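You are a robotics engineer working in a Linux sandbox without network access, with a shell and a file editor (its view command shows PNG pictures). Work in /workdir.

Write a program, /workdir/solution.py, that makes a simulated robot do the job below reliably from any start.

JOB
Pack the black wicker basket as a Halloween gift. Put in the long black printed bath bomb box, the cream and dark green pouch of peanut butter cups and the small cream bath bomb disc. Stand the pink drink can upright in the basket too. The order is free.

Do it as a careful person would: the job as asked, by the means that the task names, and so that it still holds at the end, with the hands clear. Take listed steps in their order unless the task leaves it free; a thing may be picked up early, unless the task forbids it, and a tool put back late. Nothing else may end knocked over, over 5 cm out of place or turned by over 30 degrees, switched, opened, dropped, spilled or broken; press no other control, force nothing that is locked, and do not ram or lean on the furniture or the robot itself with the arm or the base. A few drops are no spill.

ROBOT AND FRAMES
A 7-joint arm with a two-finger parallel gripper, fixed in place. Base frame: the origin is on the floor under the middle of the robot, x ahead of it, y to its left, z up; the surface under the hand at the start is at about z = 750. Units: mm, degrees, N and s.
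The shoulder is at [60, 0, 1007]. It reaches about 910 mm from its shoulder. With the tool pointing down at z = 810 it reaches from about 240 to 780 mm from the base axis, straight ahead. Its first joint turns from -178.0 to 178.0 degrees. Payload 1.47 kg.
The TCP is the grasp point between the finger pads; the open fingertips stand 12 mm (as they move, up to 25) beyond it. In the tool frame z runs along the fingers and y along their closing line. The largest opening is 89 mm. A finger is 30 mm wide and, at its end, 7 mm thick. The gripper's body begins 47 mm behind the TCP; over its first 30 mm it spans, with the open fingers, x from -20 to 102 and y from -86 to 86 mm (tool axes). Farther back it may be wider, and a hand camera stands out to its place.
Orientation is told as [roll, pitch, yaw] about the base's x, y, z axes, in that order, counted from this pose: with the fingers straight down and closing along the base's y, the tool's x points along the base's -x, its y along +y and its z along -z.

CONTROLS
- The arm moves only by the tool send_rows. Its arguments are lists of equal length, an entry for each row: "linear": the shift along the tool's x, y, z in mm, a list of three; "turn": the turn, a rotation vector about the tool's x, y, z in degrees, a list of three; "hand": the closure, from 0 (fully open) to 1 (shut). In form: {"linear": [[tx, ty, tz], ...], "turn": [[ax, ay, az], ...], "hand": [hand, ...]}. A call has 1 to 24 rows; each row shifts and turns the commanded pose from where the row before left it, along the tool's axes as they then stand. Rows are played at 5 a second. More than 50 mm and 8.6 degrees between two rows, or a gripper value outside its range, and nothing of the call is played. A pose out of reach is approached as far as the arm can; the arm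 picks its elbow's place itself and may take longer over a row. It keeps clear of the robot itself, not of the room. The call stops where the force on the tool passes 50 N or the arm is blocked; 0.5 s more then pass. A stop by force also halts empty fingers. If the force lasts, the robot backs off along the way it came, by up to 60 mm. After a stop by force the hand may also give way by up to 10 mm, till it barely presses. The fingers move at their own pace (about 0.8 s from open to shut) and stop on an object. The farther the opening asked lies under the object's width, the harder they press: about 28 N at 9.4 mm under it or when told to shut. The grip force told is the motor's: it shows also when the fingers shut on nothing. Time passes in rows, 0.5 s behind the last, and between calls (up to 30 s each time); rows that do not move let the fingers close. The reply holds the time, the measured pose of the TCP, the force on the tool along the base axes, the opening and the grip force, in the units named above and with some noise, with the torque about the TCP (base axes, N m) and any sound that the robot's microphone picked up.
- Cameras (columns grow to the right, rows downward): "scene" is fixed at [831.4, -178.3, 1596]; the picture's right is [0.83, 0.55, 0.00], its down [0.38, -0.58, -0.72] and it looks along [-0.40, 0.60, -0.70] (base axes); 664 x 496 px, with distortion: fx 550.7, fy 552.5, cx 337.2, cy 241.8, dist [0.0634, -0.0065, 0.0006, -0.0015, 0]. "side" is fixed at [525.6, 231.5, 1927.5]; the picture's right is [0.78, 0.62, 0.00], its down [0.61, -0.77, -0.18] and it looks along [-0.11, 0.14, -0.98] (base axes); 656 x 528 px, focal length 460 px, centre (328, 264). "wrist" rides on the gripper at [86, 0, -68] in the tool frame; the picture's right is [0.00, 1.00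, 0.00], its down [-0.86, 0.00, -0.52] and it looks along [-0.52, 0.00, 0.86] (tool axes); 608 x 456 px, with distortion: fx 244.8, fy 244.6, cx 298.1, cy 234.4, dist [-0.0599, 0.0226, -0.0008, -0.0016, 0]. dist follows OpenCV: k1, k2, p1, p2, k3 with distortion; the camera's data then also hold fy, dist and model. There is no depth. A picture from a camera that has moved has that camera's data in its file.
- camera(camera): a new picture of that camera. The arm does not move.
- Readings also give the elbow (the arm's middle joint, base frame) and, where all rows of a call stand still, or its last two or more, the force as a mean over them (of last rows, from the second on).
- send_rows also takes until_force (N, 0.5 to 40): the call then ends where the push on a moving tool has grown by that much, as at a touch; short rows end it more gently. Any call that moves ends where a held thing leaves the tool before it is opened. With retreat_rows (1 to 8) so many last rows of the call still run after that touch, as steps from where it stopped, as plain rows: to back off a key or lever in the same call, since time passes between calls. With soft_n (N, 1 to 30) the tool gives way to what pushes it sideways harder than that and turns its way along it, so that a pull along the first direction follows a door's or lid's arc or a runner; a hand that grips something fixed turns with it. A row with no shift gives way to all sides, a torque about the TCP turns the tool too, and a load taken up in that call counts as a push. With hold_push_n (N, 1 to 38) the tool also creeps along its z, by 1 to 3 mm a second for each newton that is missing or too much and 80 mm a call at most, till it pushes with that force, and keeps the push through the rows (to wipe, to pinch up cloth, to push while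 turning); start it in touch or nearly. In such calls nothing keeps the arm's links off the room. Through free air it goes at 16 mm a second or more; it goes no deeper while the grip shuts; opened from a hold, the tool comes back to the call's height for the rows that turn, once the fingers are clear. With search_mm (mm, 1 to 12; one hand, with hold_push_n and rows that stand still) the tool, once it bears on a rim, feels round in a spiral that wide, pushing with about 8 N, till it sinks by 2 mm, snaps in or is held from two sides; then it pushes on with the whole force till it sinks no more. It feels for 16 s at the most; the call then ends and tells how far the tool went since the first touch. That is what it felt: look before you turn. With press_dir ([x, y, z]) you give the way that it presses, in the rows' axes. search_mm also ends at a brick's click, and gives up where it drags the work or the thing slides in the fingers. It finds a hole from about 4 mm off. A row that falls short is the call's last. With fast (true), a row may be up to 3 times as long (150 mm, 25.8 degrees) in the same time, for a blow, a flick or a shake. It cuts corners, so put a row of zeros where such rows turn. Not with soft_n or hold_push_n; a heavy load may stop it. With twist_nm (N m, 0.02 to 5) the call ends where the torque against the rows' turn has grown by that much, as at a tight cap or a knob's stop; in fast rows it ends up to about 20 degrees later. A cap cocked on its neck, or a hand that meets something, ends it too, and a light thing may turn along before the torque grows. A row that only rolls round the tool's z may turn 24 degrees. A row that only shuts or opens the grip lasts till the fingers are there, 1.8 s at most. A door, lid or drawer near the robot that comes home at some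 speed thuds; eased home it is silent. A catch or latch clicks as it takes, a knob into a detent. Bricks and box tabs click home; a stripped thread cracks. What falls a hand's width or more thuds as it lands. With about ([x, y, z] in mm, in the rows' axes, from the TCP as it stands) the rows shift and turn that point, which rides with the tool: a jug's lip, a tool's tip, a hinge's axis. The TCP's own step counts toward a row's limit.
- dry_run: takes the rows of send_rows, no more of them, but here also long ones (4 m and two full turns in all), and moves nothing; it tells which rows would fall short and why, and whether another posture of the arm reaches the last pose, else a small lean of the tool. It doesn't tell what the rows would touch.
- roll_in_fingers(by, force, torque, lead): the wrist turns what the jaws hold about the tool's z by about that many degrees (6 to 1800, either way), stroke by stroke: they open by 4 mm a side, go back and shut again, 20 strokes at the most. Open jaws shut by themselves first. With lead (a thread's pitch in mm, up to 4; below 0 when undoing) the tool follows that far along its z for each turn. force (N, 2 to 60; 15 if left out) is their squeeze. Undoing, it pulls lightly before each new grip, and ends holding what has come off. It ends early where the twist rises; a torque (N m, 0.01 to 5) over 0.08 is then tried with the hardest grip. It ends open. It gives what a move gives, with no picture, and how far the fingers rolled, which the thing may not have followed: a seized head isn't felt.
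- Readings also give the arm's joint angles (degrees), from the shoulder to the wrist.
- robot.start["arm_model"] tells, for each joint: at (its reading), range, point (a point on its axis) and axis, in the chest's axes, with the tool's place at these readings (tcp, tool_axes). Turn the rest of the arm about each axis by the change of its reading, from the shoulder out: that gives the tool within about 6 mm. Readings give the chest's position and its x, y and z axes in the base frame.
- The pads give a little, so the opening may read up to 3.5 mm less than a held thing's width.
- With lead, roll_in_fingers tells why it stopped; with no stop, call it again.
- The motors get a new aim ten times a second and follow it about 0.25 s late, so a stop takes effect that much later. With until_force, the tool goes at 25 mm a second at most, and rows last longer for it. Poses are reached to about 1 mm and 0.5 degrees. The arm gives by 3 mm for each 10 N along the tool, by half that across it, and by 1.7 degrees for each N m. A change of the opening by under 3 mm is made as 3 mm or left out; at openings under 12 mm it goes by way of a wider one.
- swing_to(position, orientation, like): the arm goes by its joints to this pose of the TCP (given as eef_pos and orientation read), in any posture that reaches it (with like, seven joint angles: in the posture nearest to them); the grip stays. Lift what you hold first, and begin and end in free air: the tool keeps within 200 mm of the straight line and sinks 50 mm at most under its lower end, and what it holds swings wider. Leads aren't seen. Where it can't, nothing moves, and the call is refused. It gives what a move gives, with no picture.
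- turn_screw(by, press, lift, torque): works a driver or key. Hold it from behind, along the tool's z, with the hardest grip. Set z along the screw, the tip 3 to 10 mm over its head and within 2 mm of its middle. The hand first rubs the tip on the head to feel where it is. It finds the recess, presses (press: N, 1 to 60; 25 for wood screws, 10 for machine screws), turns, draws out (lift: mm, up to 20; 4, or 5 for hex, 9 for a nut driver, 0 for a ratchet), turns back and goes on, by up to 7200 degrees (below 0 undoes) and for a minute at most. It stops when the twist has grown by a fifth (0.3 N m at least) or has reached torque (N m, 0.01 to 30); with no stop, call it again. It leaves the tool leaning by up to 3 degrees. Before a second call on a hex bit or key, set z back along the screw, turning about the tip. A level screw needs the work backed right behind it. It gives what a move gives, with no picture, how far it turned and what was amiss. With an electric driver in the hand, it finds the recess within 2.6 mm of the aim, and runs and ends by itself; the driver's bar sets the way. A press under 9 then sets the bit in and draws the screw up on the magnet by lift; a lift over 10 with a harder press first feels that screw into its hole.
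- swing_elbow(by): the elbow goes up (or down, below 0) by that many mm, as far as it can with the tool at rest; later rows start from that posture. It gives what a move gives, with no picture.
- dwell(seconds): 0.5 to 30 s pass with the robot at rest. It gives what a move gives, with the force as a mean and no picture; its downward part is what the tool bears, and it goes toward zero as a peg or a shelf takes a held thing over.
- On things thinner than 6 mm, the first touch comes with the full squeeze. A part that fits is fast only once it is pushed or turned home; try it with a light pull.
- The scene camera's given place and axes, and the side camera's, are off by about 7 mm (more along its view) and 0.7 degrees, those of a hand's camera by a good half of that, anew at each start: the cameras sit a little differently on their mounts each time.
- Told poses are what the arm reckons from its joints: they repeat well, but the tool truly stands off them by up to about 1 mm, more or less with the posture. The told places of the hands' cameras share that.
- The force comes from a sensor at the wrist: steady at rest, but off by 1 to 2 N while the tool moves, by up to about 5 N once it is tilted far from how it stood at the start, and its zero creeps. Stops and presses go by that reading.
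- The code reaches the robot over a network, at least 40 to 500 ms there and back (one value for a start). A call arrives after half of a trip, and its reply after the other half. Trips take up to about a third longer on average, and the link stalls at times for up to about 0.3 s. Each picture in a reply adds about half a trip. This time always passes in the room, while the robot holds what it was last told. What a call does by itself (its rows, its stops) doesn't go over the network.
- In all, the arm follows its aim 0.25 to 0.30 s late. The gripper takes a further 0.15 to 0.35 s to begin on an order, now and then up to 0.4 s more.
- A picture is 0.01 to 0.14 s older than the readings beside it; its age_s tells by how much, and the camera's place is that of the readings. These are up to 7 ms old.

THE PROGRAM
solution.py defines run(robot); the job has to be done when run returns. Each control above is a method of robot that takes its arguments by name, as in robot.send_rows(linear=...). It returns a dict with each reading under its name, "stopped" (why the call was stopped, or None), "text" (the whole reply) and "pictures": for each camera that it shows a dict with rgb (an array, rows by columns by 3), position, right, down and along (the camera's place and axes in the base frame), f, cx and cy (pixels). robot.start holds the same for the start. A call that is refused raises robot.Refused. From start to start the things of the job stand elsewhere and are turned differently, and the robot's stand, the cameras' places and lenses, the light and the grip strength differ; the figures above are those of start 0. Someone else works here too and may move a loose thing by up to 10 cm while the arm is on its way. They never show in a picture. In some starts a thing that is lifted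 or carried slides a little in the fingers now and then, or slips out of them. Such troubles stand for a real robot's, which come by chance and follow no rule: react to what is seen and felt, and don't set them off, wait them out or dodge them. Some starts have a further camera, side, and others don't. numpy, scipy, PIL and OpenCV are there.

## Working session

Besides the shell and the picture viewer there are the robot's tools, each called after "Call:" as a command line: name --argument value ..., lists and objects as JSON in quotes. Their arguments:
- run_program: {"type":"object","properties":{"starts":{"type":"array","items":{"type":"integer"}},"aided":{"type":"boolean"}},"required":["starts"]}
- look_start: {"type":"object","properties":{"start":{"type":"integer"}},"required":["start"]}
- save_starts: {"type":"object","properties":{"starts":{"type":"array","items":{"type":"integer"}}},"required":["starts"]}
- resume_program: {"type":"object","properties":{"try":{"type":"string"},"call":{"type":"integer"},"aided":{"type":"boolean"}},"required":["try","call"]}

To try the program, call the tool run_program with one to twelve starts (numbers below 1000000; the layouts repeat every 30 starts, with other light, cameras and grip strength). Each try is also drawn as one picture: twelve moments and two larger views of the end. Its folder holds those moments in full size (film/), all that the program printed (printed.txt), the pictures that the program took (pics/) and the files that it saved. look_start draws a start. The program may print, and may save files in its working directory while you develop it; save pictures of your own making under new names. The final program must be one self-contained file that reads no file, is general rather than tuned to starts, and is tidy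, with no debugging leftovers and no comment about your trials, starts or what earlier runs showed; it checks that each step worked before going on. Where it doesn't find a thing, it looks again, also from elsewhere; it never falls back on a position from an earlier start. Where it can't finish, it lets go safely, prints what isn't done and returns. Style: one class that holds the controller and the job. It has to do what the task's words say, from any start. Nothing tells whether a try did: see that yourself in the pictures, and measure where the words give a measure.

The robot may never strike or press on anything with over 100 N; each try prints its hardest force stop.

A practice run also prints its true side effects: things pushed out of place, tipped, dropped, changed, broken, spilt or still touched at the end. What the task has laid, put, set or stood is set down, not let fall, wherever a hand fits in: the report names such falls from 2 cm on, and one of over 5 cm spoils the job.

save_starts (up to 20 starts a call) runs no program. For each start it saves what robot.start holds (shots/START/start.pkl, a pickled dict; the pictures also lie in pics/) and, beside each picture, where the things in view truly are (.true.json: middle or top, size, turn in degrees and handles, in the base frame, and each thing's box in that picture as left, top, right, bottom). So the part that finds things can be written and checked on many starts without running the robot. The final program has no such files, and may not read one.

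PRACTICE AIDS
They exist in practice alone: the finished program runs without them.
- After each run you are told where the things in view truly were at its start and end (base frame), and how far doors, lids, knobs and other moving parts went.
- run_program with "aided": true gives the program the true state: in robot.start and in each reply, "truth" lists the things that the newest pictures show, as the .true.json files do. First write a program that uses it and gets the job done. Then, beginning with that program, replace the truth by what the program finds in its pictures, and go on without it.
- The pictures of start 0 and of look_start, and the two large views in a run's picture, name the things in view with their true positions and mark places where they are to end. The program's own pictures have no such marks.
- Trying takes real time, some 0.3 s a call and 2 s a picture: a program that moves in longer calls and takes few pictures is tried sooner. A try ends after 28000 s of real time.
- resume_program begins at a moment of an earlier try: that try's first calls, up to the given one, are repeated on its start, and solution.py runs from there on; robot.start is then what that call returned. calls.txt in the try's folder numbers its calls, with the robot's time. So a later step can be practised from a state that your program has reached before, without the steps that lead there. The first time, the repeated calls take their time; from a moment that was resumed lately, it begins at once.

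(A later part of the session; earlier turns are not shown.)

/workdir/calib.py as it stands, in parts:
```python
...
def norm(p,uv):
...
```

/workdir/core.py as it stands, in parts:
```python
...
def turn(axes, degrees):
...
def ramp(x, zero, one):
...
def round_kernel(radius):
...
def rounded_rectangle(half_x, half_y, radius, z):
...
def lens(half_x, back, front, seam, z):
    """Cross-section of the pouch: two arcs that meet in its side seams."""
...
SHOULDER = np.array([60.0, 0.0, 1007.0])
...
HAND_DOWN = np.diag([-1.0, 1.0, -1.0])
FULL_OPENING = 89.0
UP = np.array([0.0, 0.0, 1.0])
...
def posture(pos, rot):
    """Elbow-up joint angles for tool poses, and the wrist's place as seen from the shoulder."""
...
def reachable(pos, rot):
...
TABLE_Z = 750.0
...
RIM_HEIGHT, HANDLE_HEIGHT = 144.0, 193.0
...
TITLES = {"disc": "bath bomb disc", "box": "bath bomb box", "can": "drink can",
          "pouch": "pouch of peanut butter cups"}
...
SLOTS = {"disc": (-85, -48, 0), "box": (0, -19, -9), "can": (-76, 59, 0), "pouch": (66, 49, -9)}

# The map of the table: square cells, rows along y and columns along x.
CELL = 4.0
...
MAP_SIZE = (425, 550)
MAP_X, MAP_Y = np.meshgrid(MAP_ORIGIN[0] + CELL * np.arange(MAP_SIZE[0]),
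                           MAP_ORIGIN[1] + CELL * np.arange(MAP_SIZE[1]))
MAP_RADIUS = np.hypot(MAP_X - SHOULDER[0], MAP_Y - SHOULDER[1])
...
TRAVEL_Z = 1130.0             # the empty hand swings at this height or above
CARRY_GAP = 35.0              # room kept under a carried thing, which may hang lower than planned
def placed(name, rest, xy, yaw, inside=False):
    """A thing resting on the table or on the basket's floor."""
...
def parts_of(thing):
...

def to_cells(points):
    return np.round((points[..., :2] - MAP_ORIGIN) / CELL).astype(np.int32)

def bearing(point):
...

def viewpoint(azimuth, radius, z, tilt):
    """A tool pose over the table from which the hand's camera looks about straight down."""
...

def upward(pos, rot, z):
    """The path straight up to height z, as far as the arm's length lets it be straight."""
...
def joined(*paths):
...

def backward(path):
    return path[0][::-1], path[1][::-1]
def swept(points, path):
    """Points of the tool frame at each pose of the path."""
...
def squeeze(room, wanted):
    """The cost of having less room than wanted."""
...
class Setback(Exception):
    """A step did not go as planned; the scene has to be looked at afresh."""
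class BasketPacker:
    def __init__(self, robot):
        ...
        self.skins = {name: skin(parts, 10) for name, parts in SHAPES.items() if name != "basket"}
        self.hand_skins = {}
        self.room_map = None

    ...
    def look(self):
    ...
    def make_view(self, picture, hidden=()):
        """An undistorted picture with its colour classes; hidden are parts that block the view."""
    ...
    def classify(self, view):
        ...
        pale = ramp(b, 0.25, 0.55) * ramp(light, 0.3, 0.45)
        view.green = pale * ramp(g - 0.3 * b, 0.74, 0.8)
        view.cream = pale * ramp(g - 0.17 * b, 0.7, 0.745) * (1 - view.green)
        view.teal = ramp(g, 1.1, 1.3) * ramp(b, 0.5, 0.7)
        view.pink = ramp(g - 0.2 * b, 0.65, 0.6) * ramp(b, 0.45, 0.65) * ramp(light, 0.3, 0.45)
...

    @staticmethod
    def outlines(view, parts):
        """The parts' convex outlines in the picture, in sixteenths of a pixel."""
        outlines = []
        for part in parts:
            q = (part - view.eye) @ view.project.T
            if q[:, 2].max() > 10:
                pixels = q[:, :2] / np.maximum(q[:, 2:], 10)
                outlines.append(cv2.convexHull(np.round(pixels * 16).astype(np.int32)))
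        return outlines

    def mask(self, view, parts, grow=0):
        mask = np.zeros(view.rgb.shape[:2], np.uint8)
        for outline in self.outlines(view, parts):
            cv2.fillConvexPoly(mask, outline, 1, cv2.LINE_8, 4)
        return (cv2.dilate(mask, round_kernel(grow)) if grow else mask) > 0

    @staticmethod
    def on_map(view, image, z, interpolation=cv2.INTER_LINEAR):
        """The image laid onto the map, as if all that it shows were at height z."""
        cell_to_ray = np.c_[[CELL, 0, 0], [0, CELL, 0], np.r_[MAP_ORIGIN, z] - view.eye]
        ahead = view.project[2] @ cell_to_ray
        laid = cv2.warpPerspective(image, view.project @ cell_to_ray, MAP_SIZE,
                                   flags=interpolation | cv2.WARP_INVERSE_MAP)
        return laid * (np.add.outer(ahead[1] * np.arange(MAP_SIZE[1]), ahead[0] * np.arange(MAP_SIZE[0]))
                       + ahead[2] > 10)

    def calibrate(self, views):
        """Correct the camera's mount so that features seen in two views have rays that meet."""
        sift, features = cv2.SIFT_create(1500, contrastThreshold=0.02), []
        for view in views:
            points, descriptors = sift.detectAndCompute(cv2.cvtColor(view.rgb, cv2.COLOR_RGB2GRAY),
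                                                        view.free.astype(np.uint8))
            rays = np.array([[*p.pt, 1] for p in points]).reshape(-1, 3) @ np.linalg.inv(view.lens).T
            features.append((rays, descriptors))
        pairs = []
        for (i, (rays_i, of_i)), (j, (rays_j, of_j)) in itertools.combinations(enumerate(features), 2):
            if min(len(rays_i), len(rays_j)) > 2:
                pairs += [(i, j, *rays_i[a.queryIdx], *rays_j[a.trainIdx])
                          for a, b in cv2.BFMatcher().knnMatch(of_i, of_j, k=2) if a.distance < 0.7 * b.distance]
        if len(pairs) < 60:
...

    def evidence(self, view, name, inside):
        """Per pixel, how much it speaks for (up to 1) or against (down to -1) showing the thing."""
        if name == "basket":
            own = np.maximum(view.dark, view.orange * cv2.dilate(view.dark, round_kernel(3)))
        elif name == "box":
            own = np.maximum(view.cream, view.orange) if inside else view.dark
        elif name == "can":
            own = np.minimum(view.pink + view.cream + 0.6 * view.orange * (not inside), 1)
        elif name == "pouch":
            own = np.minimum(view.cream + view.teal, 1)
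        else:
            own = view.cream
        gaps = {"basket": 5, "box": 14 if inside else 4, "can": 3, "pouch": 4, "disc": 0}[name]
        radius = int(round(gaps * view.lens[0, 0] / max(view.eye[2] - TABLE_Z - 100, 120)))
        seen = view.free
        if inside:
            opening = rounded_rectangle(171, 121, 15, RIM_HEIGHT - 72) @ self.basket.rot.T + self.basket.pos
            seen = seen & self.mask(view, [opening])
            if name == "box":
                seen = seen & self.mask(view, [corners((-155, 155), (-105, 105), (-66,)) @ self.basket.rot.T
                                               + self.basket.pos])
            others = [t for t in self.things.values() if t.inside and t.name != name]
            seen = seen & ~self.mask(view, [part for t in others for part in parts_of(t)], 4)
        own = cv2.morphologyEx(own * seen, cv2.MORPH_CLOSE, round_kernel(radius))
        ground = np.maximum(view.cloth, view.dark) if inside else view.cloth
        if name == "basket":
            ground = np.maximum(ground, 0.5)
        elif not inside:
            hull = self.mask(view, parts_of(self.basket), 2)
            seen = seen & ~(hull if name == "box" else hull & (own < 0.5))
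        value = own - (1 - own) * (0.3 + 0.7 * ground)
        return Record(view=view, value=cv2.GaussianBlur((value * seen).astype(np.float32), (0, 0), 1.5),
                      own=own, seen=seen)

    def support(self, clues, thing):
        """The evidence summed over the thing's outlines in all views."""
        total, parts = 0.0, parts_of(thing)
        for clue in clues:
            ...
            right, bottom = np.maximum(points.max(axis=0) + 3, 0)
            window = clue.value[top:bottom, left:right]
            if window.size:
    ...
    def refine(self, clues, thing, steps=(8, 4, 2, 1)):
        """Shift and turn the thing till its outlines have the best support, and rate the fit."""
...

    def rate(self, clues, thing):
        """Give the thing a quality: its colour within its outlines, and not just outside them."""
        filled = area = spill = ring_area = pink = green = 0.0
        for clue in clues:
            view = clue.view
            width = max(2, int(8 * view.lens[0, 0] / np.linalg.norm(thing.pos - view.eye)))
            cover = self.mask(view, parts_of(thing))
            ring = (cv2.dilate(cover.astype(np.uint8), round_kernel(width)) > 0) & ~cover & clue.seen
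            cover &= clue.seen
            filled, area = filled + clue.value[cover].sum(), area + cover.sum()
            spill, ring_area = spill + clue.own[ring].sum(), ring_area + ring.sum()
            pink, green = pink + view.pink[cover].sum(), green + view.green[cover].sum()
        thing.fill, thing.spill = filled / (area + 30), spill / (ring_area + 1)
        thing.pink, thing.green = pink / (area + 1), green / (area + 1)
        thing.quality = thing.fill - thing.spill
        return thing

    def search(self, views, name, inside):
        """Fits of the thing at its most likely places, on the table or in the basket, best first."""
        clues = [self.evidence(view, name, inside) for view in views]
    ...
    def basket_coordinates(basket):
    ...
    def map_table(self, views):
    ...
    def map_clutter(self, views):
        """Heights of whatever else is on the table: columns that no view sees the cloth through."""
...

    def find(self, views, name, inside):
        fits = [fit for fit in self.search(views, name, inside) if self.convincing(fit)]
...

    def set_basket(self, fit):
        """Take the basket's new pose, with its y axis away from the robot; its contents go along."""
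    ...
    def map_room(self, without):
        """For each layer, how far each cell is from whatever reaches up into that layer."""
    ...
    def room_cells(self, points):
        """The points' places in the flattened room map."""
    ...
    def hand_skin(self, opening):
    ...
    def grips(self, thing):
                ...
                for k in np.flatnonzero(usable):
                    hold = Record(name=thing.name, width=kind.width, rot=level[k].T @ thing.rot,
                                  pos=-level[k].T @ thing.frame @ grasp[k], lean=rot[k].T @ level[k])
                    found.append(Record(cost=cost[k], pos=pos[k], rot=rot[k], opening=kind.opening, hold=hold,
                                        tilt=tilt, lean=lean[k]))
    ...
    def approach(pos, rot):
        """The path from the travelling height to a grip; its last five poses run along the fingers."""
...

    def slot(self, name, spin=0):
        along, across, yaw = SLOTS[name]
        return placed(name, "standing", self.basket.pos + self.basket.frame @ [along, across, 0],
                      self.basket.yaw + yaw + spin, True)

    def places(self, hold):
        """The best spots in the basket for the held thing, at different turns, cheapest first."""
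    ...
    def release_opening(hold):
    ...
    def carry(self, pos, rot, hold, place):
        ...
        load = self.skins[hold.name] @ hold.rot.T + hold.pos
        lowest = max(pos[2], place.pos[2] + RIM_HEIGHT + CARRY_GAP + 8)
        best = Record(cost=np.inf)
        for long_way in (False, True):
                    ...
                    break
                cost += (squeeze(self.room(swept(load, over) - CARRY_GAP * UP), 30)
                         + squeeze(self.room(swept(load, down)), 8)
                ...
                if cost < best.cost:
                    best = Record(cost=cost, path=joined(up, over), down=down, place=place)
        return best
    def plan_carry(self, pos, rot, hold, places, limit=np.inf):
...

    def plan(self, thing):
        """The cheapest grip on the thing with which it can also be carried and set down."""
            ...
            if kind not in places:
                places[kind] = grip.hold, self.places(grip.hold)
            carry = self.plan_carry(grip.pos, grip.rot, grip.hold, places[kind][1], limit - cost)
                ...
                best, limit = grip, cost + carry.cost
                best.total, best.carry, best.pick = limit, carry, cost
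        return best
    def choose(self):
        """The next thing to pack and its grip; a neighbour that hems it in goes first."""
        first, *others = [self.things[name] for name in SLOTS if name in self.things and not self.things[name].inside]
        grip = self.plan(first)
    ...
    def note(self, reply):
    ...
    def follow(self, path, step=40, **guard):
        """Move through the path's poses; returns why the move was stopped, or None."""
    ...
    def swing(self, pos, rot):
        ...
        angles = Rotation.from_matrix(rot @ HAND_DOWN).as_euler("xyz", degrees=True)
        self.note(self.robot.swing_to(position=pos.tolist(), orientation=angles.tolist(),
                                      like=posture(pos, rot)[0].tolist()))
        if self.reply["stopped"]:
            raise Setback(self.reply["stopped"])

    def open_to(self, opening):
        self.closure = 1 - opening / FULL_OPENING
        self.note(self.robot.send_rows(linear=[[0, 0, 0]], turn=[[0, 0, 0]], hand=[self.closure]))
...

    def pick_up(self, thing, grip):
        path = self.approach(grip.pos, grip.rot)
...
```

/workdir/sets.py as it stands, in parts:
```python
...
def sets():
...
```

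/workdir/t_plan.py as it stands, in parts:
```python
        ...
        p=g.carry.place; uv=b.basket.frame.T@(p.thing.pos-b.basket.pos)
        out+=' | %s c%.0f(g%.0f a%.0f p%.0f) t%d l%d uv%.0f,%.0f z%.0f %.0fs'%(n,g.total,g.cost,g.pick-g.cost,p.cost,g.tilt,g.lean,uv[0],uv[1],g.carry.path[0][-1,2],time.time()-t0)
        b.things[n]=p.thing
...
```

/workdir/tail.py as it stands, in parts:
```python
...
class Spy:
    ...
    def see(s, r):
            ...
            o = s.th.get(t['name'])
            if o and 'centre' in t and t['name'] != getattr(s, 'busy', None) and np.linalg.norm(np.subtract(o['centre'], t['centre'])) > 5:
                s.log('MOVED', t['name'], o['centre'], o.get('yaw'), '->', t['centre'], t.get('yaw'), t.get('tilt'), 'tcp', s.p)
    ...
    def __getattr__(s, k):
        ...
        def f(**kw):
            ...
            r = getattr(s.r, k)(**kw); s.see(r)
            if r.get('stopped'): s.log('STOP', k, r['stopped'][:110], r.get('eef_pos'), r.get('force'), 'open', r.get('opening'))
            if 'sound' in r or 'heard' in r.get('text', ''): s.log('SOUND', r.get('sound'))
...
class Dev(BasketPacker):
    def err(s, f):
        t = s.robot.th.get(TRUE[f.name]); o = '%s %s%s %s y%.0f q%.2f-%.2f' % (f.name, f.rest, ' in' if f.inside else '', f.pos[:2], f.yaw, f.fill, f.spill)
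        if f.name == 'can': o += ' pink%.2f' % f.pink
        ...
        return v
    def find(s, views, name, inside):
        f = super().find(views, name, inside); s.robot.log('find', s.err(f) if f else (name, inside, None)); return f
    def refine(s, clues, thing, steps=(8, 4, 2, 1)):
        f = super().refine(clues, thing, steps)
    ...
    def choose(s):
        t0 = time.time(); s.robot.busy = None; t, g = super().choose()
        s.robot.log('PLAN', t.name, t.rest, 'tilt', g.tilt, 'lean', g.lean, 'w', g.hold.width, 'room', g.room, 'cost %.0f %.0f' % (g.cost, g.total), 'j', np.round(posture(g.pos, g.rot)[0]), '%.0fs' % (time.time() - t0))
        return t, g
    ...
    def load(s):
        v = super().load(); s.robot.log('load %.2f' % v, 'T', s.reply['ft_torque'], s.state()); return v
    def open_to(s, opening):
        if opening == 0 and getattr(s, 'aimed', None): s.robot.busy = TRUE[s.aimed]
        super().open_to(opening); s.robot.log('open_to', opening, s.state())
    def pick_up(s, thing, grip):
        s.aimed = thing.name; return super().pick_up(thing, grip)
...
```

View /workdir/v/a.png

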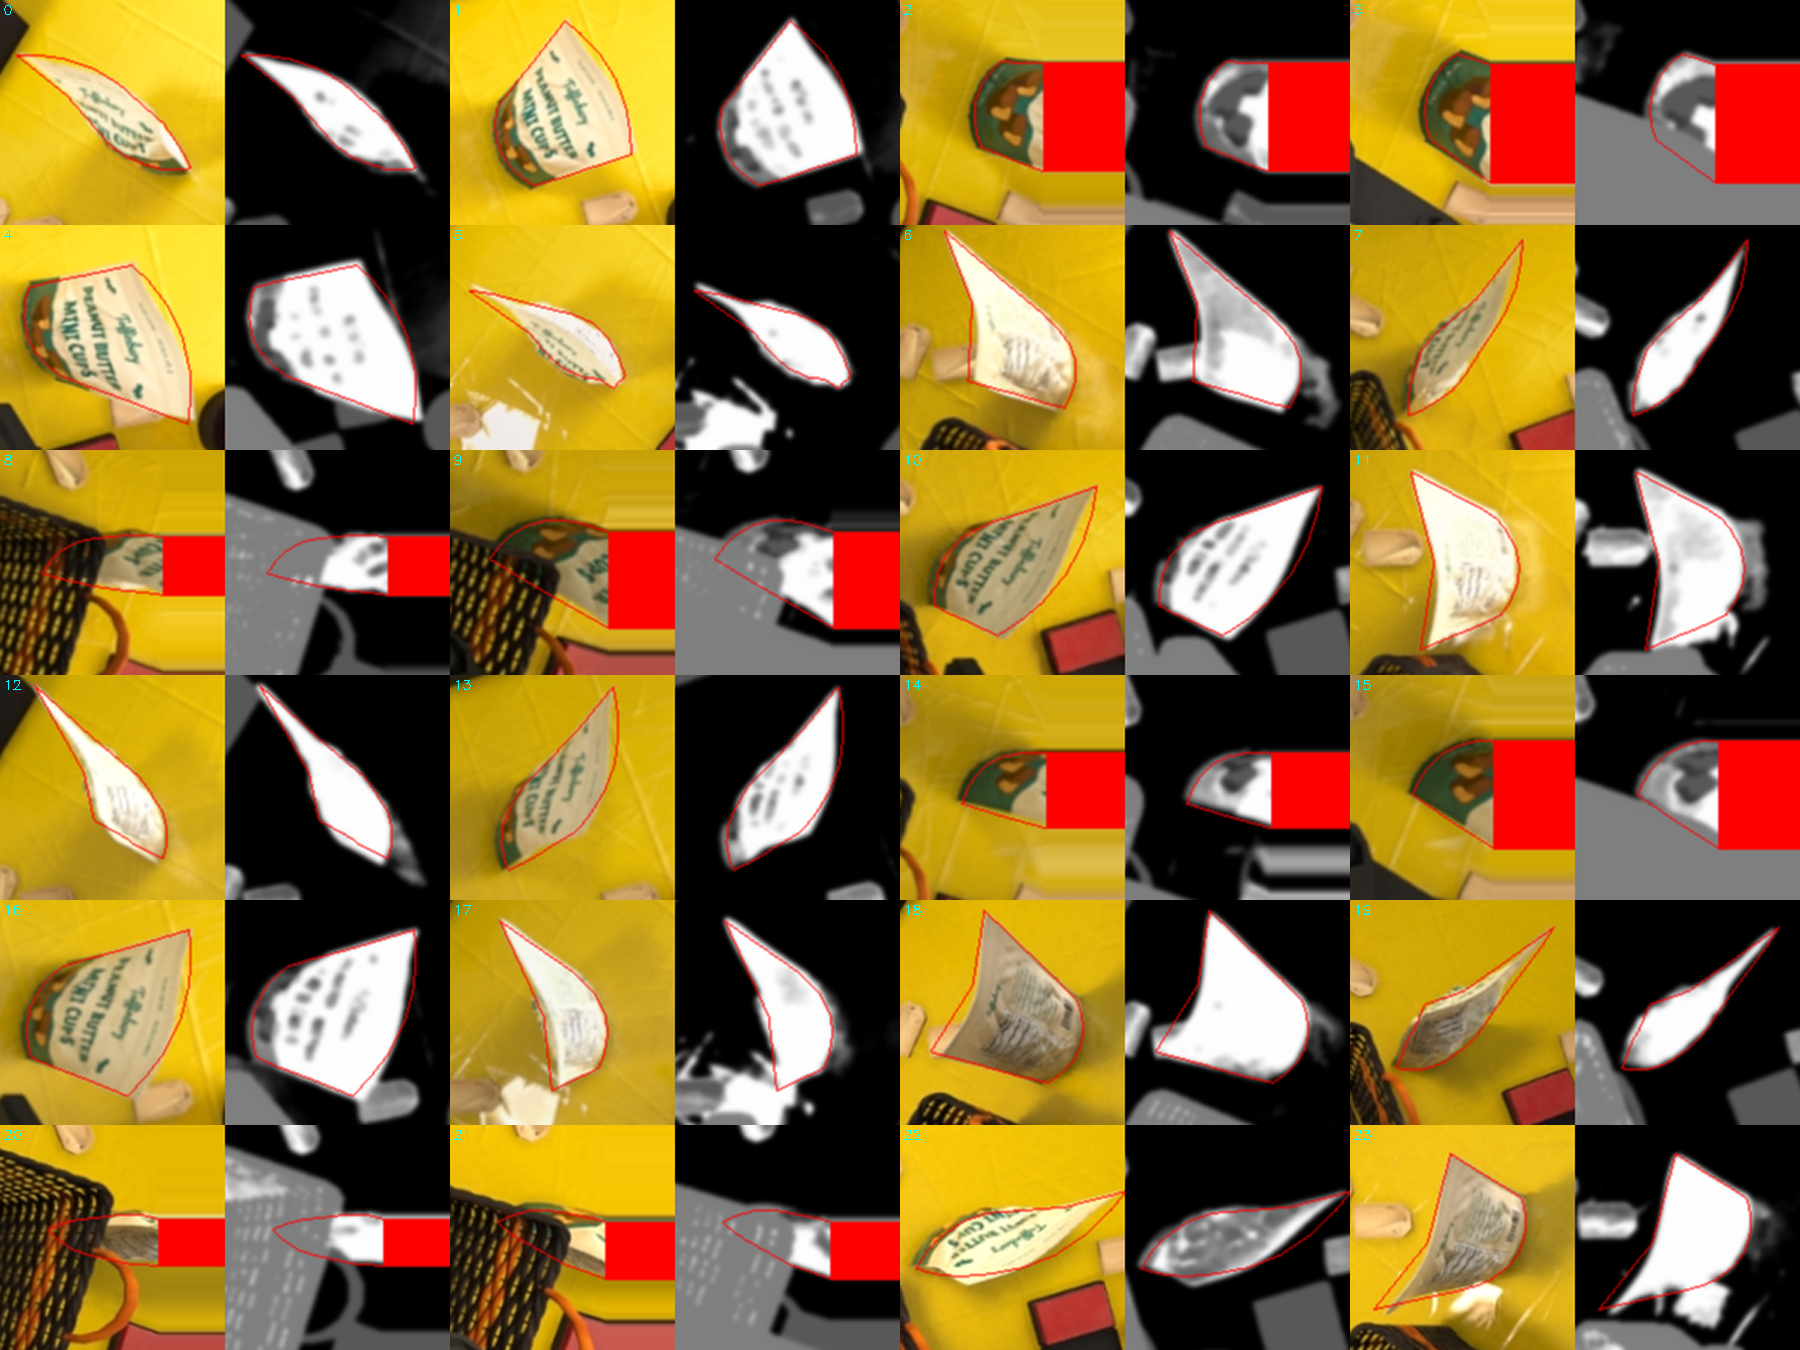

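```bash
cd /workdir && cp core.py core_v1.py && python3 - <<'E'
s=open('core.py').read()
def rep(a,b,cnt=1):
    global s
    assert s.count(a)>=1,a
    s=s.replace(a,b)
def between(a,b,new):
    global s
    i=s.index(a); j=s.index(b,i); s=s[:i]+new+s[j:]

rep('''        view.green = pale * ramp(g - 0.3 * b, 0.74, 0.8)
''','''        view.green = pale * ramp(g - 0.3 * b, 0.74, 0.8) * ramp(red, 250, 235)
''')
rep("view.teal = ramp(g, 1.1, 1.3) * ramp(b, 0.5, 0.7)","view.teal = ramp(g, 1.05, 1.2) * ramp(light, 0.65, 0.5) * ramp(light, 0.08, 0.14)")
between("def viewpoint(","def upward(",'''def viewpoint(azimuth, radius, z, tilt, roll=0):
    """A tool pose over the table. Rolled by 0, the camera is on the hand's far side; tilted by 31, it looks down."""
    pos = SHOULDER * [1, 1, 0] + turn("z", azimuth) @ [radius, 0, z]
    return pos, turn("z", azimuth + roll) @ turn("y", -tilt) @ turn("z", 180) @ HAND_DOWN


''')
rep('''def to_cells(points):''','''def visible_parts(thing):
    """The parts that stand out in a picture: of the black box in the black basket, only its printed top."""
    parts = parts_of(thing)
    if thing.name == "box" and thing.inside:
        return [parts[0][parts[0][:, 2] > thing.pos[2]]]
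    return parts


def to_cells(points):''')
between("    def evidence(self, view, name, inside):","    def support(",'''    def evidence(self, view, name, inside):
        """Per pixel, how much it speaks for (up to 1) or against (down to -1) showing the thing."""
        def kernel(mm):
            return round_kernel(int(round(mm * view.lens[0, 0] / max(view.eye[2] - TABLE_Z - 100, 120))))

        def in_basket(half_u, half_v, height):
            level = rounded_rectangle(half_u, half_v, 15, TABLE_Z + height - self.basket.pos[2])
            return self.mask(view, [level @ self.basket.rot.T + self.basket.pos])

        seen, ground = view.free, view.cloth
        if inside:
            others = [part for t in self.things.values() if t.inside and t.name != name for part in parts_of(t)]
            seen = seen & in_basket(171, 121, RIM_HEIGHT) & ~self.mask(view, others, 4)
            ground = np.maximum(view.cloth, view.dark)
        if name == "basket":
            own, gaps = np.maximum(view.dark, view.orange * cv2.dilate(view.dark, round_kernel(3))), 5
            ground = np.maximum(ground, 0.5)
        elif name == "box" and inside:
            seen = seen & in_basket(150, 100, 6)
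            prints = cv2.morphologyEx(np.float32(view.dark < 0.9), cv2.MORPH_TOPHAT, kernel(12)) * seen
            own, gaps = cv2.dilate(prints, kernel(9)), 14
        elif name == "box":
            own, gaps = view.dark, 4
        elif name == "can":
            own, gaps = np.minimum(view.pink + view.cream + 0.6 * view.orange * (not inside), 1), 3
        elif name == "pouch":
            own, gaps = np.minimum(view.cream + view.teal, 1), 6
        else:
            own, gaps = view.cream, 0
        own = cv2.morphologyEx(own * seen, cv2.MORPH_CLOSE, kernel(gaps))
        if name != "basket" and not inside:
            hull = self.mask(view, parts_of(self.basket), 2)
            seen = seen & ~(hull if name == "box" else hull & (own < 0.5))
        value = np.float32((own - (1 - own) * (0.3 + 0.7 * ground)) * seen)
        return Record(view=view, seen=seen, value=value, smooth=cv2.GaussianBlur(value, (0, 0), 1.5))

''')
rep("total, parts = 0.0, parts_of(thing)","total, parts = 0.0, visible_parts(thing)")
rep("window = clue.value[top:bottom, left:right]","window = clue.smooth[top:bottom, left:right]")
between("    def rate(self, clues, thing):","    def search(",'''    def rate(self, clues, thing):
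        """Give the thing a quality: its colour within its outlines, and bare ground just outside them."""
        within, around = [], []
        for clue in clues:
            view, parts = clue.view, visible_parts(thing)
            pixels_per_mm = view.lens[0, 0] / np.linalg.norm(thing.pos - view.eye)
            ring = (self.mask(view, parts, 2 + int(11 * pixels_per_mm))
                    & ~self.mask(view, parts, 1 + int(2 * pixels_per_mm)))
            cover = self.mask(view, parts) & clue.seen
            within.append([layer[cover] for layer in (clue.value, view.pink, view.green, view.cloth)])
            around.append(clue.value[ring & clue.seen])
        within, around = np.concatenate(within, axis=1), np.concatenate(around)
        thing.pixels = within.shape[1]
        thing.fill, thing.pink, thing.green, thing.bare = within.sum(axis=1) / (thing.pixels + 20)
        thing.spill = (around + 1).sum() / (2 * len(around) + 1)
        thing.quality = thing.fill - thing.spill
        return thing

''')
between("    def find(self, views, name, inside):","    def set_basket(",'''    @staticmethod
    def belief(fit, expected):
        """The fit's quality, less what speaks against it: its colours, lying, being far off or far from expected."""
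        belief = fit.quality - 0.12 * (fit.rest == "lying") - 0.2 * ramp(np.hypot(*(fit.pos - SHOULDER)[:2]), 860, 1000)
        if fit.name == "can":
            belief -= ramp(fit.pink, 0.5, 0.7) + 0.5 * ramp(fit.pink, 0.1, 0)
        if fit.name == "pouch":
            belief -= ramp(fit.green, 0.25, 0.5)
        if expected is not None:
            belief += 0.12 * ramp(np.hypot(*(fit.pos - expected)[:2]), 300, 130)
        return belief

    def find(self, name, table_views, basket_views=()):
        """The most believable fit of the thing on the table or in the basket, or None."""
        fits = self.search(table_views, name, False)
        if name in self.handled:
            fits += self.search(basket_views, name, True)
        best = max(fits, key=lambda fit: self.belief(fit, self.last_seen.get(name)))
        if self.belief(best, self.last_seen.get(name)) < 0.25:
            return None
        self.last_seen[name] = best.pos
        return best

    def refit(self, views, thing):
        return self.refine([self.evidence(view, thing.name, thing.inside) for view in views], thing, (4, 2, 1))

    def survey(self, offset):
        """Look over the whole table, and find the basket, the things and the clutter."""
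        edge = np.where(self.table, MAP_RADIUS, np.inf).argmin()
        middle = bearing((MAP_X.flat[edge], MAP_Y.flat[edge]) if self.table.any() else self.pos) + offset
        views = []
        for azimuth, *rest in SURVEY:
            self.swing(*viewpoint(middle + azimuth, *rest))
            views.append(self.look())
        if self.mount is None:
            self.calibrate(views)
        self.map_table(views)
        basket = self.find("basket", views)
        if basket is None:
            raise Setback("the basket was not found")
        self.set_basket(basket)
        basket_views = self.inspect() if self.handled else ()
        self.things = {name: thing for name, thing in self.things.items() if thing.inside}
        for name in ("pouch", "can", "disc", "box"):
            if name not in self.things:
                fit = self.find(name, views, basket_views)
                if fit:
                    self.things[name] = fit
        self.map_clutter(views)

    def inspect(self):
        """Look into the basket from both ends, and forget whatever is not in it as it was thought to be."""
        views = []
        for side in (-1, 1):
            spot = self.basket.pos + self.basket.frame @ [-40 * side, 0, 0]
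            self.swing(*viewpoint(bearing(spot), np.hypot(*(spot - SHOULDER)[:2]), TRAVEL_Z, 15, 90 * side))
            if self.closure:
                self.open_to(FULL_OPENING)
            views.append(self.look())
        self.set_basket(self.refit(views, self.basket))
        for name, thing in list(self.things.items()):
            if thing.inside:
                fit = self.refit(views, thing)
                hidden = name in ("disc", "box") and fit.pixels < 150
                if not hidden and (fit.fill < 0.2 or (name == "can" and fit.quality < 0.25)):
                    del self.things[name]
        return views

''')
between("    def places(self, hold):","    @staticmethod\n    def release_opening",'''    def places(self, hold, inside):
        """The best spots for the held thing in the basket or on the table, at different turns, cheapest first."""
        name, rooms, found = hold.name, self.room_map.ravel(), []
        unclaimed = np.ones(MAP_X.shape, np.uint8)
        for other in SLOTS:
            if other != name and not self.packed(other):
                cv2.fillConvexPoly(unclaimed, cv2.convexHull(to_cells(np.concatenate(parts_of(self.slot(other))))), 0)
        to_claims = CELL * cv2.distanceTransform(unclaimed, cv2.DIST_L2, 5).clip(0, 9).ravel()
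        u, v = np.abs(self.basket_coordinates(self.basket))
        if inside:
            wish, wanted, spots = self.slot(name), 20, np.flatnonzero((u < 150) & (v < 100))
            spins = range(0, 360, 15) if name in ("disc", "can") else (0, 180, -9, 171, 9, 189)
        else:
            wish, wanted, spins = placed(name, "standing", self.last_seen[name], 0), 90, range(0, 360, 20)
            spots = np.flatnonzero((cv2.erode(np.uint8(self.table), round_kernel(30)) > 0) & ((u > 200) | (v > 150))
                                   & (MAP_RADIUS < 720) & (MAP_X % 20 == 0) & (MAP_Y % 20 == 0))
        column, row = to_cells(wish.pos)
        home = row * MAP_SIZE[0] + column
        moves = (spots - home)[:, None]
        shifts = np.c_[MAP_X.flat[spots] - MAP_X.flat[home], MAP_Y.flat[spots] - MAP_Y.flat[home], 0 * spots]
        for spin in spins:
            target = placed(name, hold.rest, wish.pos, wish.yaw + spin, inside)
            rot = target.rot @ hold.rot.T
            pos = target.pos - rot @ hold.pos
            own = np.unique(self.room_cells(self.skins[name] @ target.rot.T + target.pos))
            hand = np.unique(self.room_cells(self.hand_skin(self.release_opening(hold)) @ rot.T + pos))
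            cost = (0.2 * np.linalg.norm(shifts, axis=1) + squeeze(rooms[moves + own].min(axis=1), wanted)
                    + squeeze(to_claims[moves + np.unique(own % MAP_X.size)].min(axis=1) + 1, 14))
            kept = np.argsort(cost)[:500]
            tool = pos + shifts[kept], np.tile(rot, (len(kept), 1, 1))
            cost = (cost[kept] + squeeze(rooms[moves[kept] + hand].min(axis=1), 0.65 * wanted)
                    + np.where(reachable(*tool), 0.1 * abs(posture(*tool)[0][:, 6]), np.inf))
            if np.isfinite(cost).any():
                shift = shifts[kept[cost.argmin()]]
                found.append(Record(cost=cost.min(), pos=pos + shift, rot=rot,
                                    thing=placed(name, hold.rest, target.pos + shift, target.yaw, inside)))
        return sorted(found, key=lambda place: place.cost)[:4]

''')
rep('''    def slot(self, name, spin=0):
        along, across, yaw = SLOTS[name]
        return placed(name, "standing", self.basket.pos + self.basket.frame @ [along, across, 0],
                      self.basket.yaw + yaw + spin, True)
''','''    def slot(self, name):
        u, v, yaw = SLOTS[name]
        return placed(name, "standing", self.basket.pos + self.basket.frame @ [u, v, 0], self.basket.yaw + yaw, True)

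    def packed(self, name):
        thing = self.things.get(name)
        return thing is not None and thing.inside and (name != "can" or thing.rest == "standing")
''')
rep('''hold = Record(name=thing.name, width=kind.width, rot=level[k].T @ thing.rot,
                                  pos=-level[k].T @ thing.frame @ grasp[k], lean=rot[k].T @ level[k])''','''hold = Record(name=thing.name, width=kind.width, rot=level[k].T @ thing.rot,
                                  pos=-level[k].T @ thing.frame @ grasp[k], lean=rot[k].T @ level[k],
                                  rest=thing.rest if thing.name == "disc" else "standing")''')
rep("    def plan(self, thing):","    def plan(self, thing, inside=True):")
rep("grip.hold, self.places(grip.hold)","grip.hold, self.places(grip.hold, inside)")
rep("best.total, best.carry, best.pick = limit, carry, cost","best.total, best.carry, best.pick, best.inside = limit, carry, cost, inside")
rep("first, *others = [self.things[name] for name in SLOTS if name in self.things and not self.things[name].inside]",
    "first, *others = [self.things[name] for name in SLOTS if name in self.things and not self.packed(name)]")
rep('''        lowest = max(pos[2], place.pos[2] + RIM_HEIGHT + CARRY_GAP + 8)
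''','''        gap = CARRY_GAP + 12 * (hold.name == "pouch")
        lowest = max(pos[2], place.pos[2] + gap + (RIM_HEIGHT + 8 if place.thing.inside else 20))
''')
rep("swept(load, over) - CARRY_GAP * UP","swept(load, over) - gap * UP")
rep("best = Record(cost=cost, path=joined(up, over), down=down, place=place)","best = Record(cost=cost, up=up, over=over, down=down, place=place)")
rep('''        self.note(self.robot.swing_to(position=pos.tolist(), orientation=angles.tolist(),
                                      like=posture(pos, rot)[0].tolist()))
        if self.reply["stopped"]:''','''        try:
            self.note(self.robot.swing_to(position=pos.tolist(), orientation=angles.tolist(),
                                          like=posture(pos, rot)[0].tolist()))
        except self.robot.Refused:
            ways = [across((self.pos, self.rot), (pos, rot), long_way) for long_way in (False, True)]
            self.travel(min(ways, key=lambda way: np.abs(posture(*way)[0][:, 6]).max()))
        if self.reply["stopped"]:''')
i=s.index("    def pick_up(self, thing, grip):")
s=s[:i]+'''    def holding(self):
        return self.held is not None and self.opening > 0.5 and abs(self.opening - self.held.width) < 7

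    def recheck(self, thing):
        """The thing's pose as the hand's camera sees it now, provided that it is still about there."""
        fit = self.refit([self.look()], thing)
        along, sideways, _ = thing.frame.T @ (fit.pos - thing.pos)
        is_long = thing.name in ("box", "pouch")
        if (abs(along) > (35 if is_long else 14) or abs(sideways) > 14 or fit.bare > 0.3
                or abs(fit.yaw - thing.yaw) > (12 if is_long else 25)):
            raise Setback(f"the {TITLES[thing.name]} is not where it was")
        xy = thing.pos + thing.frame @ [0 if is_long else along, sideways, 0]
        return placed(thing.name, thing.rest, xy, fit.yaw, thing.inside)

    def pick_up(self, thing, grip):
        """Come down on the thing, looking on the way, and close the fingers on it."""
        path = self.approach(grip.pos, grip.rot)
        self.swing(path[0][0], grip.rot)
        self.open_to(grip.opening)
        self.travel(part_of(path, 0, -4))
        seen = self.recheck(thing)
        spin = seen.frame @ thing.frame.T
        path = self.approach(seen.pos + spin @ (grip.pos - thing.pos), spin @ grip.rot)
        try:
            self.travel(part_of(path, -5, -2), until_force=5)
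            self.recheck(seen)
            self.travel(part_of(path, -2, None), until_force=5)
            if self.rate([self.evidence(self.look(), seen.name, seen.inside)], seen).bare > 0.35:
                raise Setback(f"the {TITLES[thing.name]} is not between the fingers")
            self.held = grip.hold
            self.handled.add(thing.name)
            del self.things[thing.name]
            self.open_to(0)
            if not self.holding():
                self.open_to(grip.opening)
                self.held = None
                raise Setback(f"the fingers did not close on the {TITLES[thing.name]}")
        except Setback:
            self.follow(([path[0][-5]], [path[1][-5]]), step=15)
            raise

    def put_down(self, inside):
        """Carry the held thing into the basket or to a free spot on the table, and let go of it there."""
        hold, title = self.held, TITLES[self.held.name]
        carry = self.plan_carry(self.pos, self.rot, hold, self.places(hold, inside))
        if carry is None:
            raise Setback(f"there is no way to set the {title} down")
        place = carry.place
        self.travel(part_of(carry.up, 0, 4), step=13)
        self.travel(joined(part_of(carry.up, 4, None), carry.over))
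        hanging = self.load()
        if not self.holding():
            raise Setback(f"the {title} has left the fingers")
        if inside:
            basket = self.refit([self.look()], self.basket)
            if np.linalg.norm(basket.pos - self.basket.pos) > 18 or abs(basket.yaw - self.basket.yaw) > 12:
                raise Setback("the basket is not where it was")
        self.lower(carry)
        self.release(hold, hanging)
        self.things[hold.name], self.last_seen[hold.name] = place.thing, place.thing.pos

    def lower(self, carry):
        """Lower the held thing till it rests. A touch that comes early counts only if it comes again."""
        place, touch = carry.place, np.inf
        high = carry.down[0][:, 2] > place.pos[2] + 40
        stop = self.follow((carry.down[0][high], carry.down[1][high]), until_force=5)
        for _ in range(6):
            if stop and "left the tool" in stop:
                raise Setback(stop)
            below = carry.down[0][:, 2] < self.pos[2] - 5
            stop = self.follow(joined((carry.down[0][below], carry.down[1][below]),
                                      ([place.pos - 10 * UP], [place.rot])), step=3, until_force=3)
            if self.pos[2] < place.pos[2] + 4 or abs(self.pos[2] - touch) < 2.5:
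                break
            touch = self.pos[2]
        if self.pos[2] > place.pos[2] + 42 or not self.holding():
            raise Setback(f"the {TITLES[self.held.name]} did not come to rest where it should")

    def release(self, hold, hanging):
        """Open and rise; if the pouch's weight still hangs on the fingers, lower it again and open wider."""
        pos, rot = self.pos, self.rot
        for wider in (0, 25, 50):
            self.open_to(min(self.release_opening(hold) + wider, FULL_OPENING))
            self.held = None
            self.follow(upward(pos, rot, pos[2] + 65), step=10)
            if hold.name != "pouch" or self.load() < hanging - 1.1:
                return
            self.follow(([pos], [rot]), until_force=5)

    def recover(self):
        """After a setback: stand what is still in the hand on the table, and open the hand."""
        if self.held:
            self.load()
            self.last_seen[self.held.name] = self.pos
            if self.holding():
                try:
                    self.put_down(inside=False)
                except (Setback, self.robot.Refused):
                    if self.holding():
                        self.follow(([self.pos * [1, 1, 0] + TABLE_Z * UP], [self.rot]), until_force=4)
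                        self.open_to(self.release_opening(self.held))
            self.held = None
        if self.pos[2] < TRAVEL_Z - 10:
            self.follow(upward(self.pos, self.rot, TRAVEL_Z), step=20)
        self.open_to(FULL_OPENING)

    def pack_found(self):
        """Pack every thing whose place is known, checking the basket after each."""
        while not all(self.packed(name) for name in self.things):
            thing, grip = self.choose()
            self.map_room(thing.name)
            self.pick_up(thing, grip)
            self.put_down(grip.inside)
            known = list(self.things)
            self.inspect()
            for name in known:
                if name not in self.things:
                    raise Setback(f"the {TITLES[name]} is not seen where it was put")

    def pack(self):
        self.map_table([self.make_view(picture) for picture in self.robot.start["pictures"].values()])
        for attempt in range(8):
            try:
                self.survey((0, 8, -8)[attempt % 3])
                self.pack_found()
                missing = [TITLES[name] for name in SLOTS if name not in self.things]
                if not missing:
                    print("The basket is packed.")
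                    return
                raise Setback("not found: " + ", ".join(missing))
            except (Setback, self.robot.Refused) as setback:
                print(f"Looking again ({setback}).")
                try:
                    self.recover()
                except (Setback, self.robot.Refused):
                    continue
        print("Not packed:", ", ".join(TITLES[name] for name in SLOTS if not self.packed(name)))


def run(robot):
    BasketPacker(robot).pack()
'''
rep('''def backward(path):''','''def part_of(path, start, end):
    return path[0][start:end], path[1][start:end]


def backward(path):''')
rep('''        self.hand_skins = {}
''','''        self.handled = set()
        self.last_seen = {}
        self.hand_skins = {}
''')
rep('''# The map of the table''','''# Viewpoints of the survey: azimuth from the table's middle, radius, height, tilt and roll.
SURVEY = ([(a, 450, 1230, 33, 0) for a in (-60, -20, 20, 60)] + [(a, 660, 1190, 28, 0) for a in (51, 17, -17, -51)]
          + [(-25, 520, 1150, 5, -100), (25, 520, 1150, 5, 100)])

# The map of the table''')
open('core.py','w').write(s)

s=open('tail.py').read()
rep("if o and 'centre' in t and t['name'] != getattr(s, 'busy', None)","if o and 'centre' in t and not any(w in t['name'] for w in ('tag', 'flap', 'wrapped', 'candy', 'spider')) and t['name'] != getattr(s, 'busy', None)")
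rep("r['stopped'][:110]","r['stopped'].replace('the force on the tool changed by as much as was asked', 'FORCE').split(';')[0][10:]")
rep('''    def find(s, views, name, inside):
        f = super().find(views, name, inside); s.robot.log('find', s.err(f) if f else (name, inside, None)); return f
''','''    def search(s, views, name, inside):
        F = super().search(views, name, inside); s.cands = getattr(s, 'cands', []) + F; return F
    def find(s, name, *views):
        s.cands = []; e = s.last_seen.get(name); f = super().find(name, *views); C = sorted(s.cands, key=lambda c: -s.belief(c, e)); b = C[0]
        o = [c for c in C if c.rest != b.rest or np.linalg.norm(c.pos - b.pos) > 60][:1]
        s.robot.log('find' if f else 'NOTFOUND', s.err(b), 'belief %.2f' % s.belief(b, e), *['next %.2f %s %s' % (s.belief(c, e), c.rest, c.pos[:2]) for c in o]); return f
    def rate(s, clues, thing):
        f = super().rate(clues, thing)
        if traceback.extract_stack()[-2].name == 'pick_up': s.robot.log('last', s.err(f))
        return f
''')
rep("q%.2f-%.2f' % (f.name, f.rest, ' in' if f.inside else '', f.pos[:2], f.yaw, f.fill, f.spill)","q%.2f-%.2f bare%.2f px%d' % (f.name, f.rest[0], ' in' if f.inside else '', np.round(f.pos[:2]), f.yaw, f.fill, f.spill, f.bare, f.pixels)")
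rep("'T', s.reply['ft_torque'], s.state()","s.state()")
rep("super().open_to(opening); s.robot.log('open_to', opening, s.state())","super().open_to(opening)\n        if opening == 0 or s.held: s.robot.log('open_to', opening, s.state())")
rep("s.robot.log('PLAN', t.name","s.robot.log('PLAN', 'uv', (s.basket.frame.T @ (g.carry.place.thing.pos - s.basket.pos))[:2], t.name")
open('tail.py','w').write(s)
s=open('t_plan.py').read(); rep("g.carry.path[0]","g.carry.over[0]"); open('t_plan.py','w').write(s)
E
cat > t_find.py <<'E'
from sets import *
for i,b,V,T in sets():
    b.map_table(V); out='%d '%i
    for n in ['basket','pouch','can','disc','box']:
        F=b.search(V,n,False); t=T[NAMES[n]]; c=np.array(t['centre']); B=lambda f:b.belief(f,None); F.sort(key=lambda f:-B(f)); f=F[0]
        far=[x for x in F if np.linalg.norm(x.pos[:2]-c[:2])>100]; alt=[x for x in F if x.rest!='standing' and np.linalg.norm(x.pos[:2]-c[:2])<=100]
        out+='|%s e%.0f %.2f f%.2f a%.2f '%(n,np.linalg.norm(f.pos[:2]-c[:2]),B(f),B(far[0]) if far else -9,B(alt[0]) if alt else -9)
        if n=='basket': b.basket=f
    print(out,flush=True)
E
python3 t_find.py > v/p1.txt & python3 t_plan.py 0 2 3 15 25 21 1; wait; cat v/p1.txt
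```

```text
 0 | disc c19(g8 a0 p3) t-5 l0 uv-77,-51 z1022 3s | box c61(g29 a0 p32) t35 l0 uv-11,-13 z1031 1s | can c158(g29 a0 p70) t35 l0 uv-68,62 z1038 2s | pouch c24(g2 a2 p12) t0 l0 uv63,52 z1181 1s
 2 | can c29(g11 a0 p11) t20 l0 uv-68,56 z1076 4s | disc c27(g5 a0 p14) t-10 l0 uv-23,-59 z1022 2s | box c89(g52 a0 p36) t10 l-12 uv-6,-19 z1023 4s | pouch c32(g12 a0 p10) t10 l0 uv66,49 z1181 1s
 3 | disc c16(g4 a0 p5) t-5 l0 uv-77,-52 z1022 1s | box c41(g11 a0 p27) t20 l0 uv-12,-15 z1023 1s | can c57(g8 a0 p50) t15 l0 uv-72,59 z1028 3s | pouch c20(g4 a0 p9) t0 l0 uv66,49 z1181 1s
15 | can c26(g10 a0 p9) t20 l0 uv-62,56 z1076 4s | disc c50(g4 a0 p39) t0 l0 uv-93,-45 z1024 2s | box c103(g45 a0 p58) t20 l-6 uv-3,-16 z1023 7s | pouch c26(g8 a0 p12) t15 l0 uv63,52 z1181 1s
25 | disc c26(g11 a0 p8) t-10 l0 uv-91,-59 z1024 2s | box c59(g15 a0 p42) t25 l0 uv-17,-13 z1024 2s | can c126(g22 a0 p94) t30 l0 uv-65,65 z1034 1s | pouch c25(g7 a0 p11) t0 l0 uv66,49 z1181 1s
21 | disc c23(g6 a0 p10) t-10 l0 uv-88,-62 z1024 1s | box c115(g76 a0 p39) t25 l21 uv3,-16 z1024 3s | can c52(g18 a0 p26) t20 l0 uv-73,62 z1076 6s | pouch c39(g19 a0 p14) t25 l0 uv63,52 z1181 1s
 1 | disc c26(g7 a0 p12) t0 l0 uv-77,-48 z1022 2s | box c31(g6 a1 p24) t0 l0 uv-12,-15 z1023 1s | can c50(g10 a0 p40) t20 l0 uv-68,63 z1028 5s | pouch c114(g97 a0 p8) t5 l-36 uv66,49 z1197 1s
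1 |basket e2 0.73 f-9.00 a-9.00 |pouch e3 0.52 f0.26 a-0.23 |can e1 0.67 f-0.25 a-9.00 |disc e1 0.65 f0.10 a-9.00 |box e3 0.43 f0.08 a-0.30 
11 |basket e3 0.82 f-9.00 a-9.00 |pouch e2 0.62 f0.27 a-0.11 |can e0 0.42 f-0.34 a-9.00 |disc e1 0.88 f0.01 a0.12 |box e1 0.64 f0.03 a-0.19 
12 |basket e2 0.80 f-9.00 a-9.00 |pouch e3 0.63 f0.32 a-9.00 |can e1 0.70 f-0.30 a-9.00 |disc e2 0.84 f0.05 a-9.00 |box e2 0.56 f-0.03 a-0.20 
13 |basket e2 0.73 f-9.00 a-9.00 |pouch e4 0.63 f0.32 a0.06 |can e3 0.69 f-0.34 a-9.00 |disc e2 0.70 f-0.00 a0.19 |box e1 0.60 f-0.07 a-0.16 
15 |basket e1 0.79 f-9.00 a-9.00 |pouch e4 0.59 f0.22 a-9.00 |can e4 0.52 f-0.34 a-9.00 |disc e1 0.73 f0.02 a0.10 |box e2 0.63 f0.05 a-0.02 
2 |basket e2 0.79 f-9.00 a-9.00 |pouch e3 0.67 f0.32 a-9.00 |can e2 0.70 f-0.32 a-9.00 |disc e2 0.77 f-0.02 a0.04 |box e1 0.74 f-0.07 a0.08 
21 |basket e1 0.82 f-9.00 a-9.00 |pouch e3 0.66 f0.41 a-9.00 |can e1 0.55 f-0.21 a-9.00 |disc e1 0.67 f0.04 a-9.00 |box e1 0.65 f-0.07 a-0.06 
29 |basket e0 0.66 f-9.00 a-9.00 |pouch e3 0.67 f0.23 a-9.00 |can e3 0.48 f-0.25 a0.07 |disc e1 0.59 f0.12 a0.08 |box e2 0.56 f0.05 a-0.14 
3 |basket e3 0.73 f-9.00 a-9.00 |pouch e5 0.71 f0.21 a-9.00 |can e1 0.68 f-0.28 a-9.00 |disc e2 0.85 f-0.00 a0.12 |box e3 0.69 f0.04 a-0.14 
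5 |basket e3 0.75 f-9.00 a-9.00 |pouch e4 0.71 f0.18 a-0.22 |can e7 0.42 f-0.14 a-9.00 |disc e1 0.68 f0.13 a-9.00 |box e4 0.70 f-0.09 a-0.14 
8 |basket e2 0.75 f-9.00 a-9.00 |pouch e4 0.59 f0.38 a-0.27 |can e3 0.60 f-0.20 a-9.00 |disc e1 0.65 f0.05 a-9.00 |box e1 0.54 f0.08 a-0.20 
9 |basket e3 0.78 f-9.00 a-9.00 |pouch e1 0.62 f0.26 a-0.21 |can e3 0.58 f-0.32 a-9.00 |disc e2 0.66 f0.17 a-9.00 |box e5 0.61 f0.05 a0.03 
3 |basket e1 0.65 f-9.00 a-9.00 |pouch e6 0.56 f0.19 a-0.24 |can e535 -0.38 f-0.38 a-9.00 |disc e457 0.00 f0.00 a-9.00 |box e707 0.05 f0.05 a-9.00 
3 |basket e1 0.62 f-9.00 a-9.00 |pouch e5 0.55 f0.21 a-9.00 |can e538 -0.27 f-0.27 a-9.00 |disc e723 0.07 f0.07 a-9.00 |box e729 0.02 f0.02 a-9.00 
```

```bash
cd /workdir && python3 - <<'E'
from sets import *
ims=[];L=[]
for i,b,V,T in sets():
    if i not in (21,8,12,2): continue
    b.map_table(V); t=T['boo basket']; b.basket=placed('basket','standing',t['centre'],t['yaw']); c=np.array(T[NAMES['pouch']]['centre'])
    F=b.search(V,'pouch',False); F.sort(key=lambda f:-b.belief(f,None)); f=[x for x in F if np.linalg.norm(x.pos[:2]-c[:2])>100][0]
    print(i,f.rest,f.pos,f.fill,f.spill,f.green,'true green',F[0].green,min((np.linalg.norm(f.pos[:2]-t['centre'][:2]),n) for n,t in T.items() if 'centre' in t))
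    k=0
    for v in V:
        cl=b.evidence(v,'pouch',False); m=b.mask(v,parts_of(f))
        if (m&cl.seen).sum()>1500 and k<3:
            k+=1; y,x=np.nonzero(m); y,x=int(y.mean()),int(x.mean()); im=v.rgb[:,:,::-1].copy(); ev=np.uint8(np.dstack([cl.value*127+127,v.green*255,v.teal*255]))
            cv2.drawContours(im,cv2.findContours(m.astype(np.uint8),0,1)[0],-1,(0,0,255))
            ims.append(np.hstack([cv2.getRectSubPix(a,(150,150),(x,y)) for a in (im,ev)])); L.append(str(i))
mont(ims,'v/a.png',3,450,225,L)
E
```

```text
12 lying [-77.56 799.1  780.  ] 0.92868865 0.49365062 0.03843715 true green 0.10077044 (np.float64(478.58675658252963), 'drink can')
2 lying [-113.26  835.06  780.  ] 0.9434316 0.5013547 0.03068228 true green 0.111818105 (np.float64(437.4867907039871), 'drink can')
21 lying [902.82 110.99 780.  ] 0.92908823 0.3953247 0.03784149 true green 0.06835045 (np.float64(422.45603800212535), 'bath bomb disc')
8 lying [416. 668. 780.] 0.9275051 0.4249047 0.017627675 true green 0.13140658 (np.float64(324.7460546334628), 'drink can')
```

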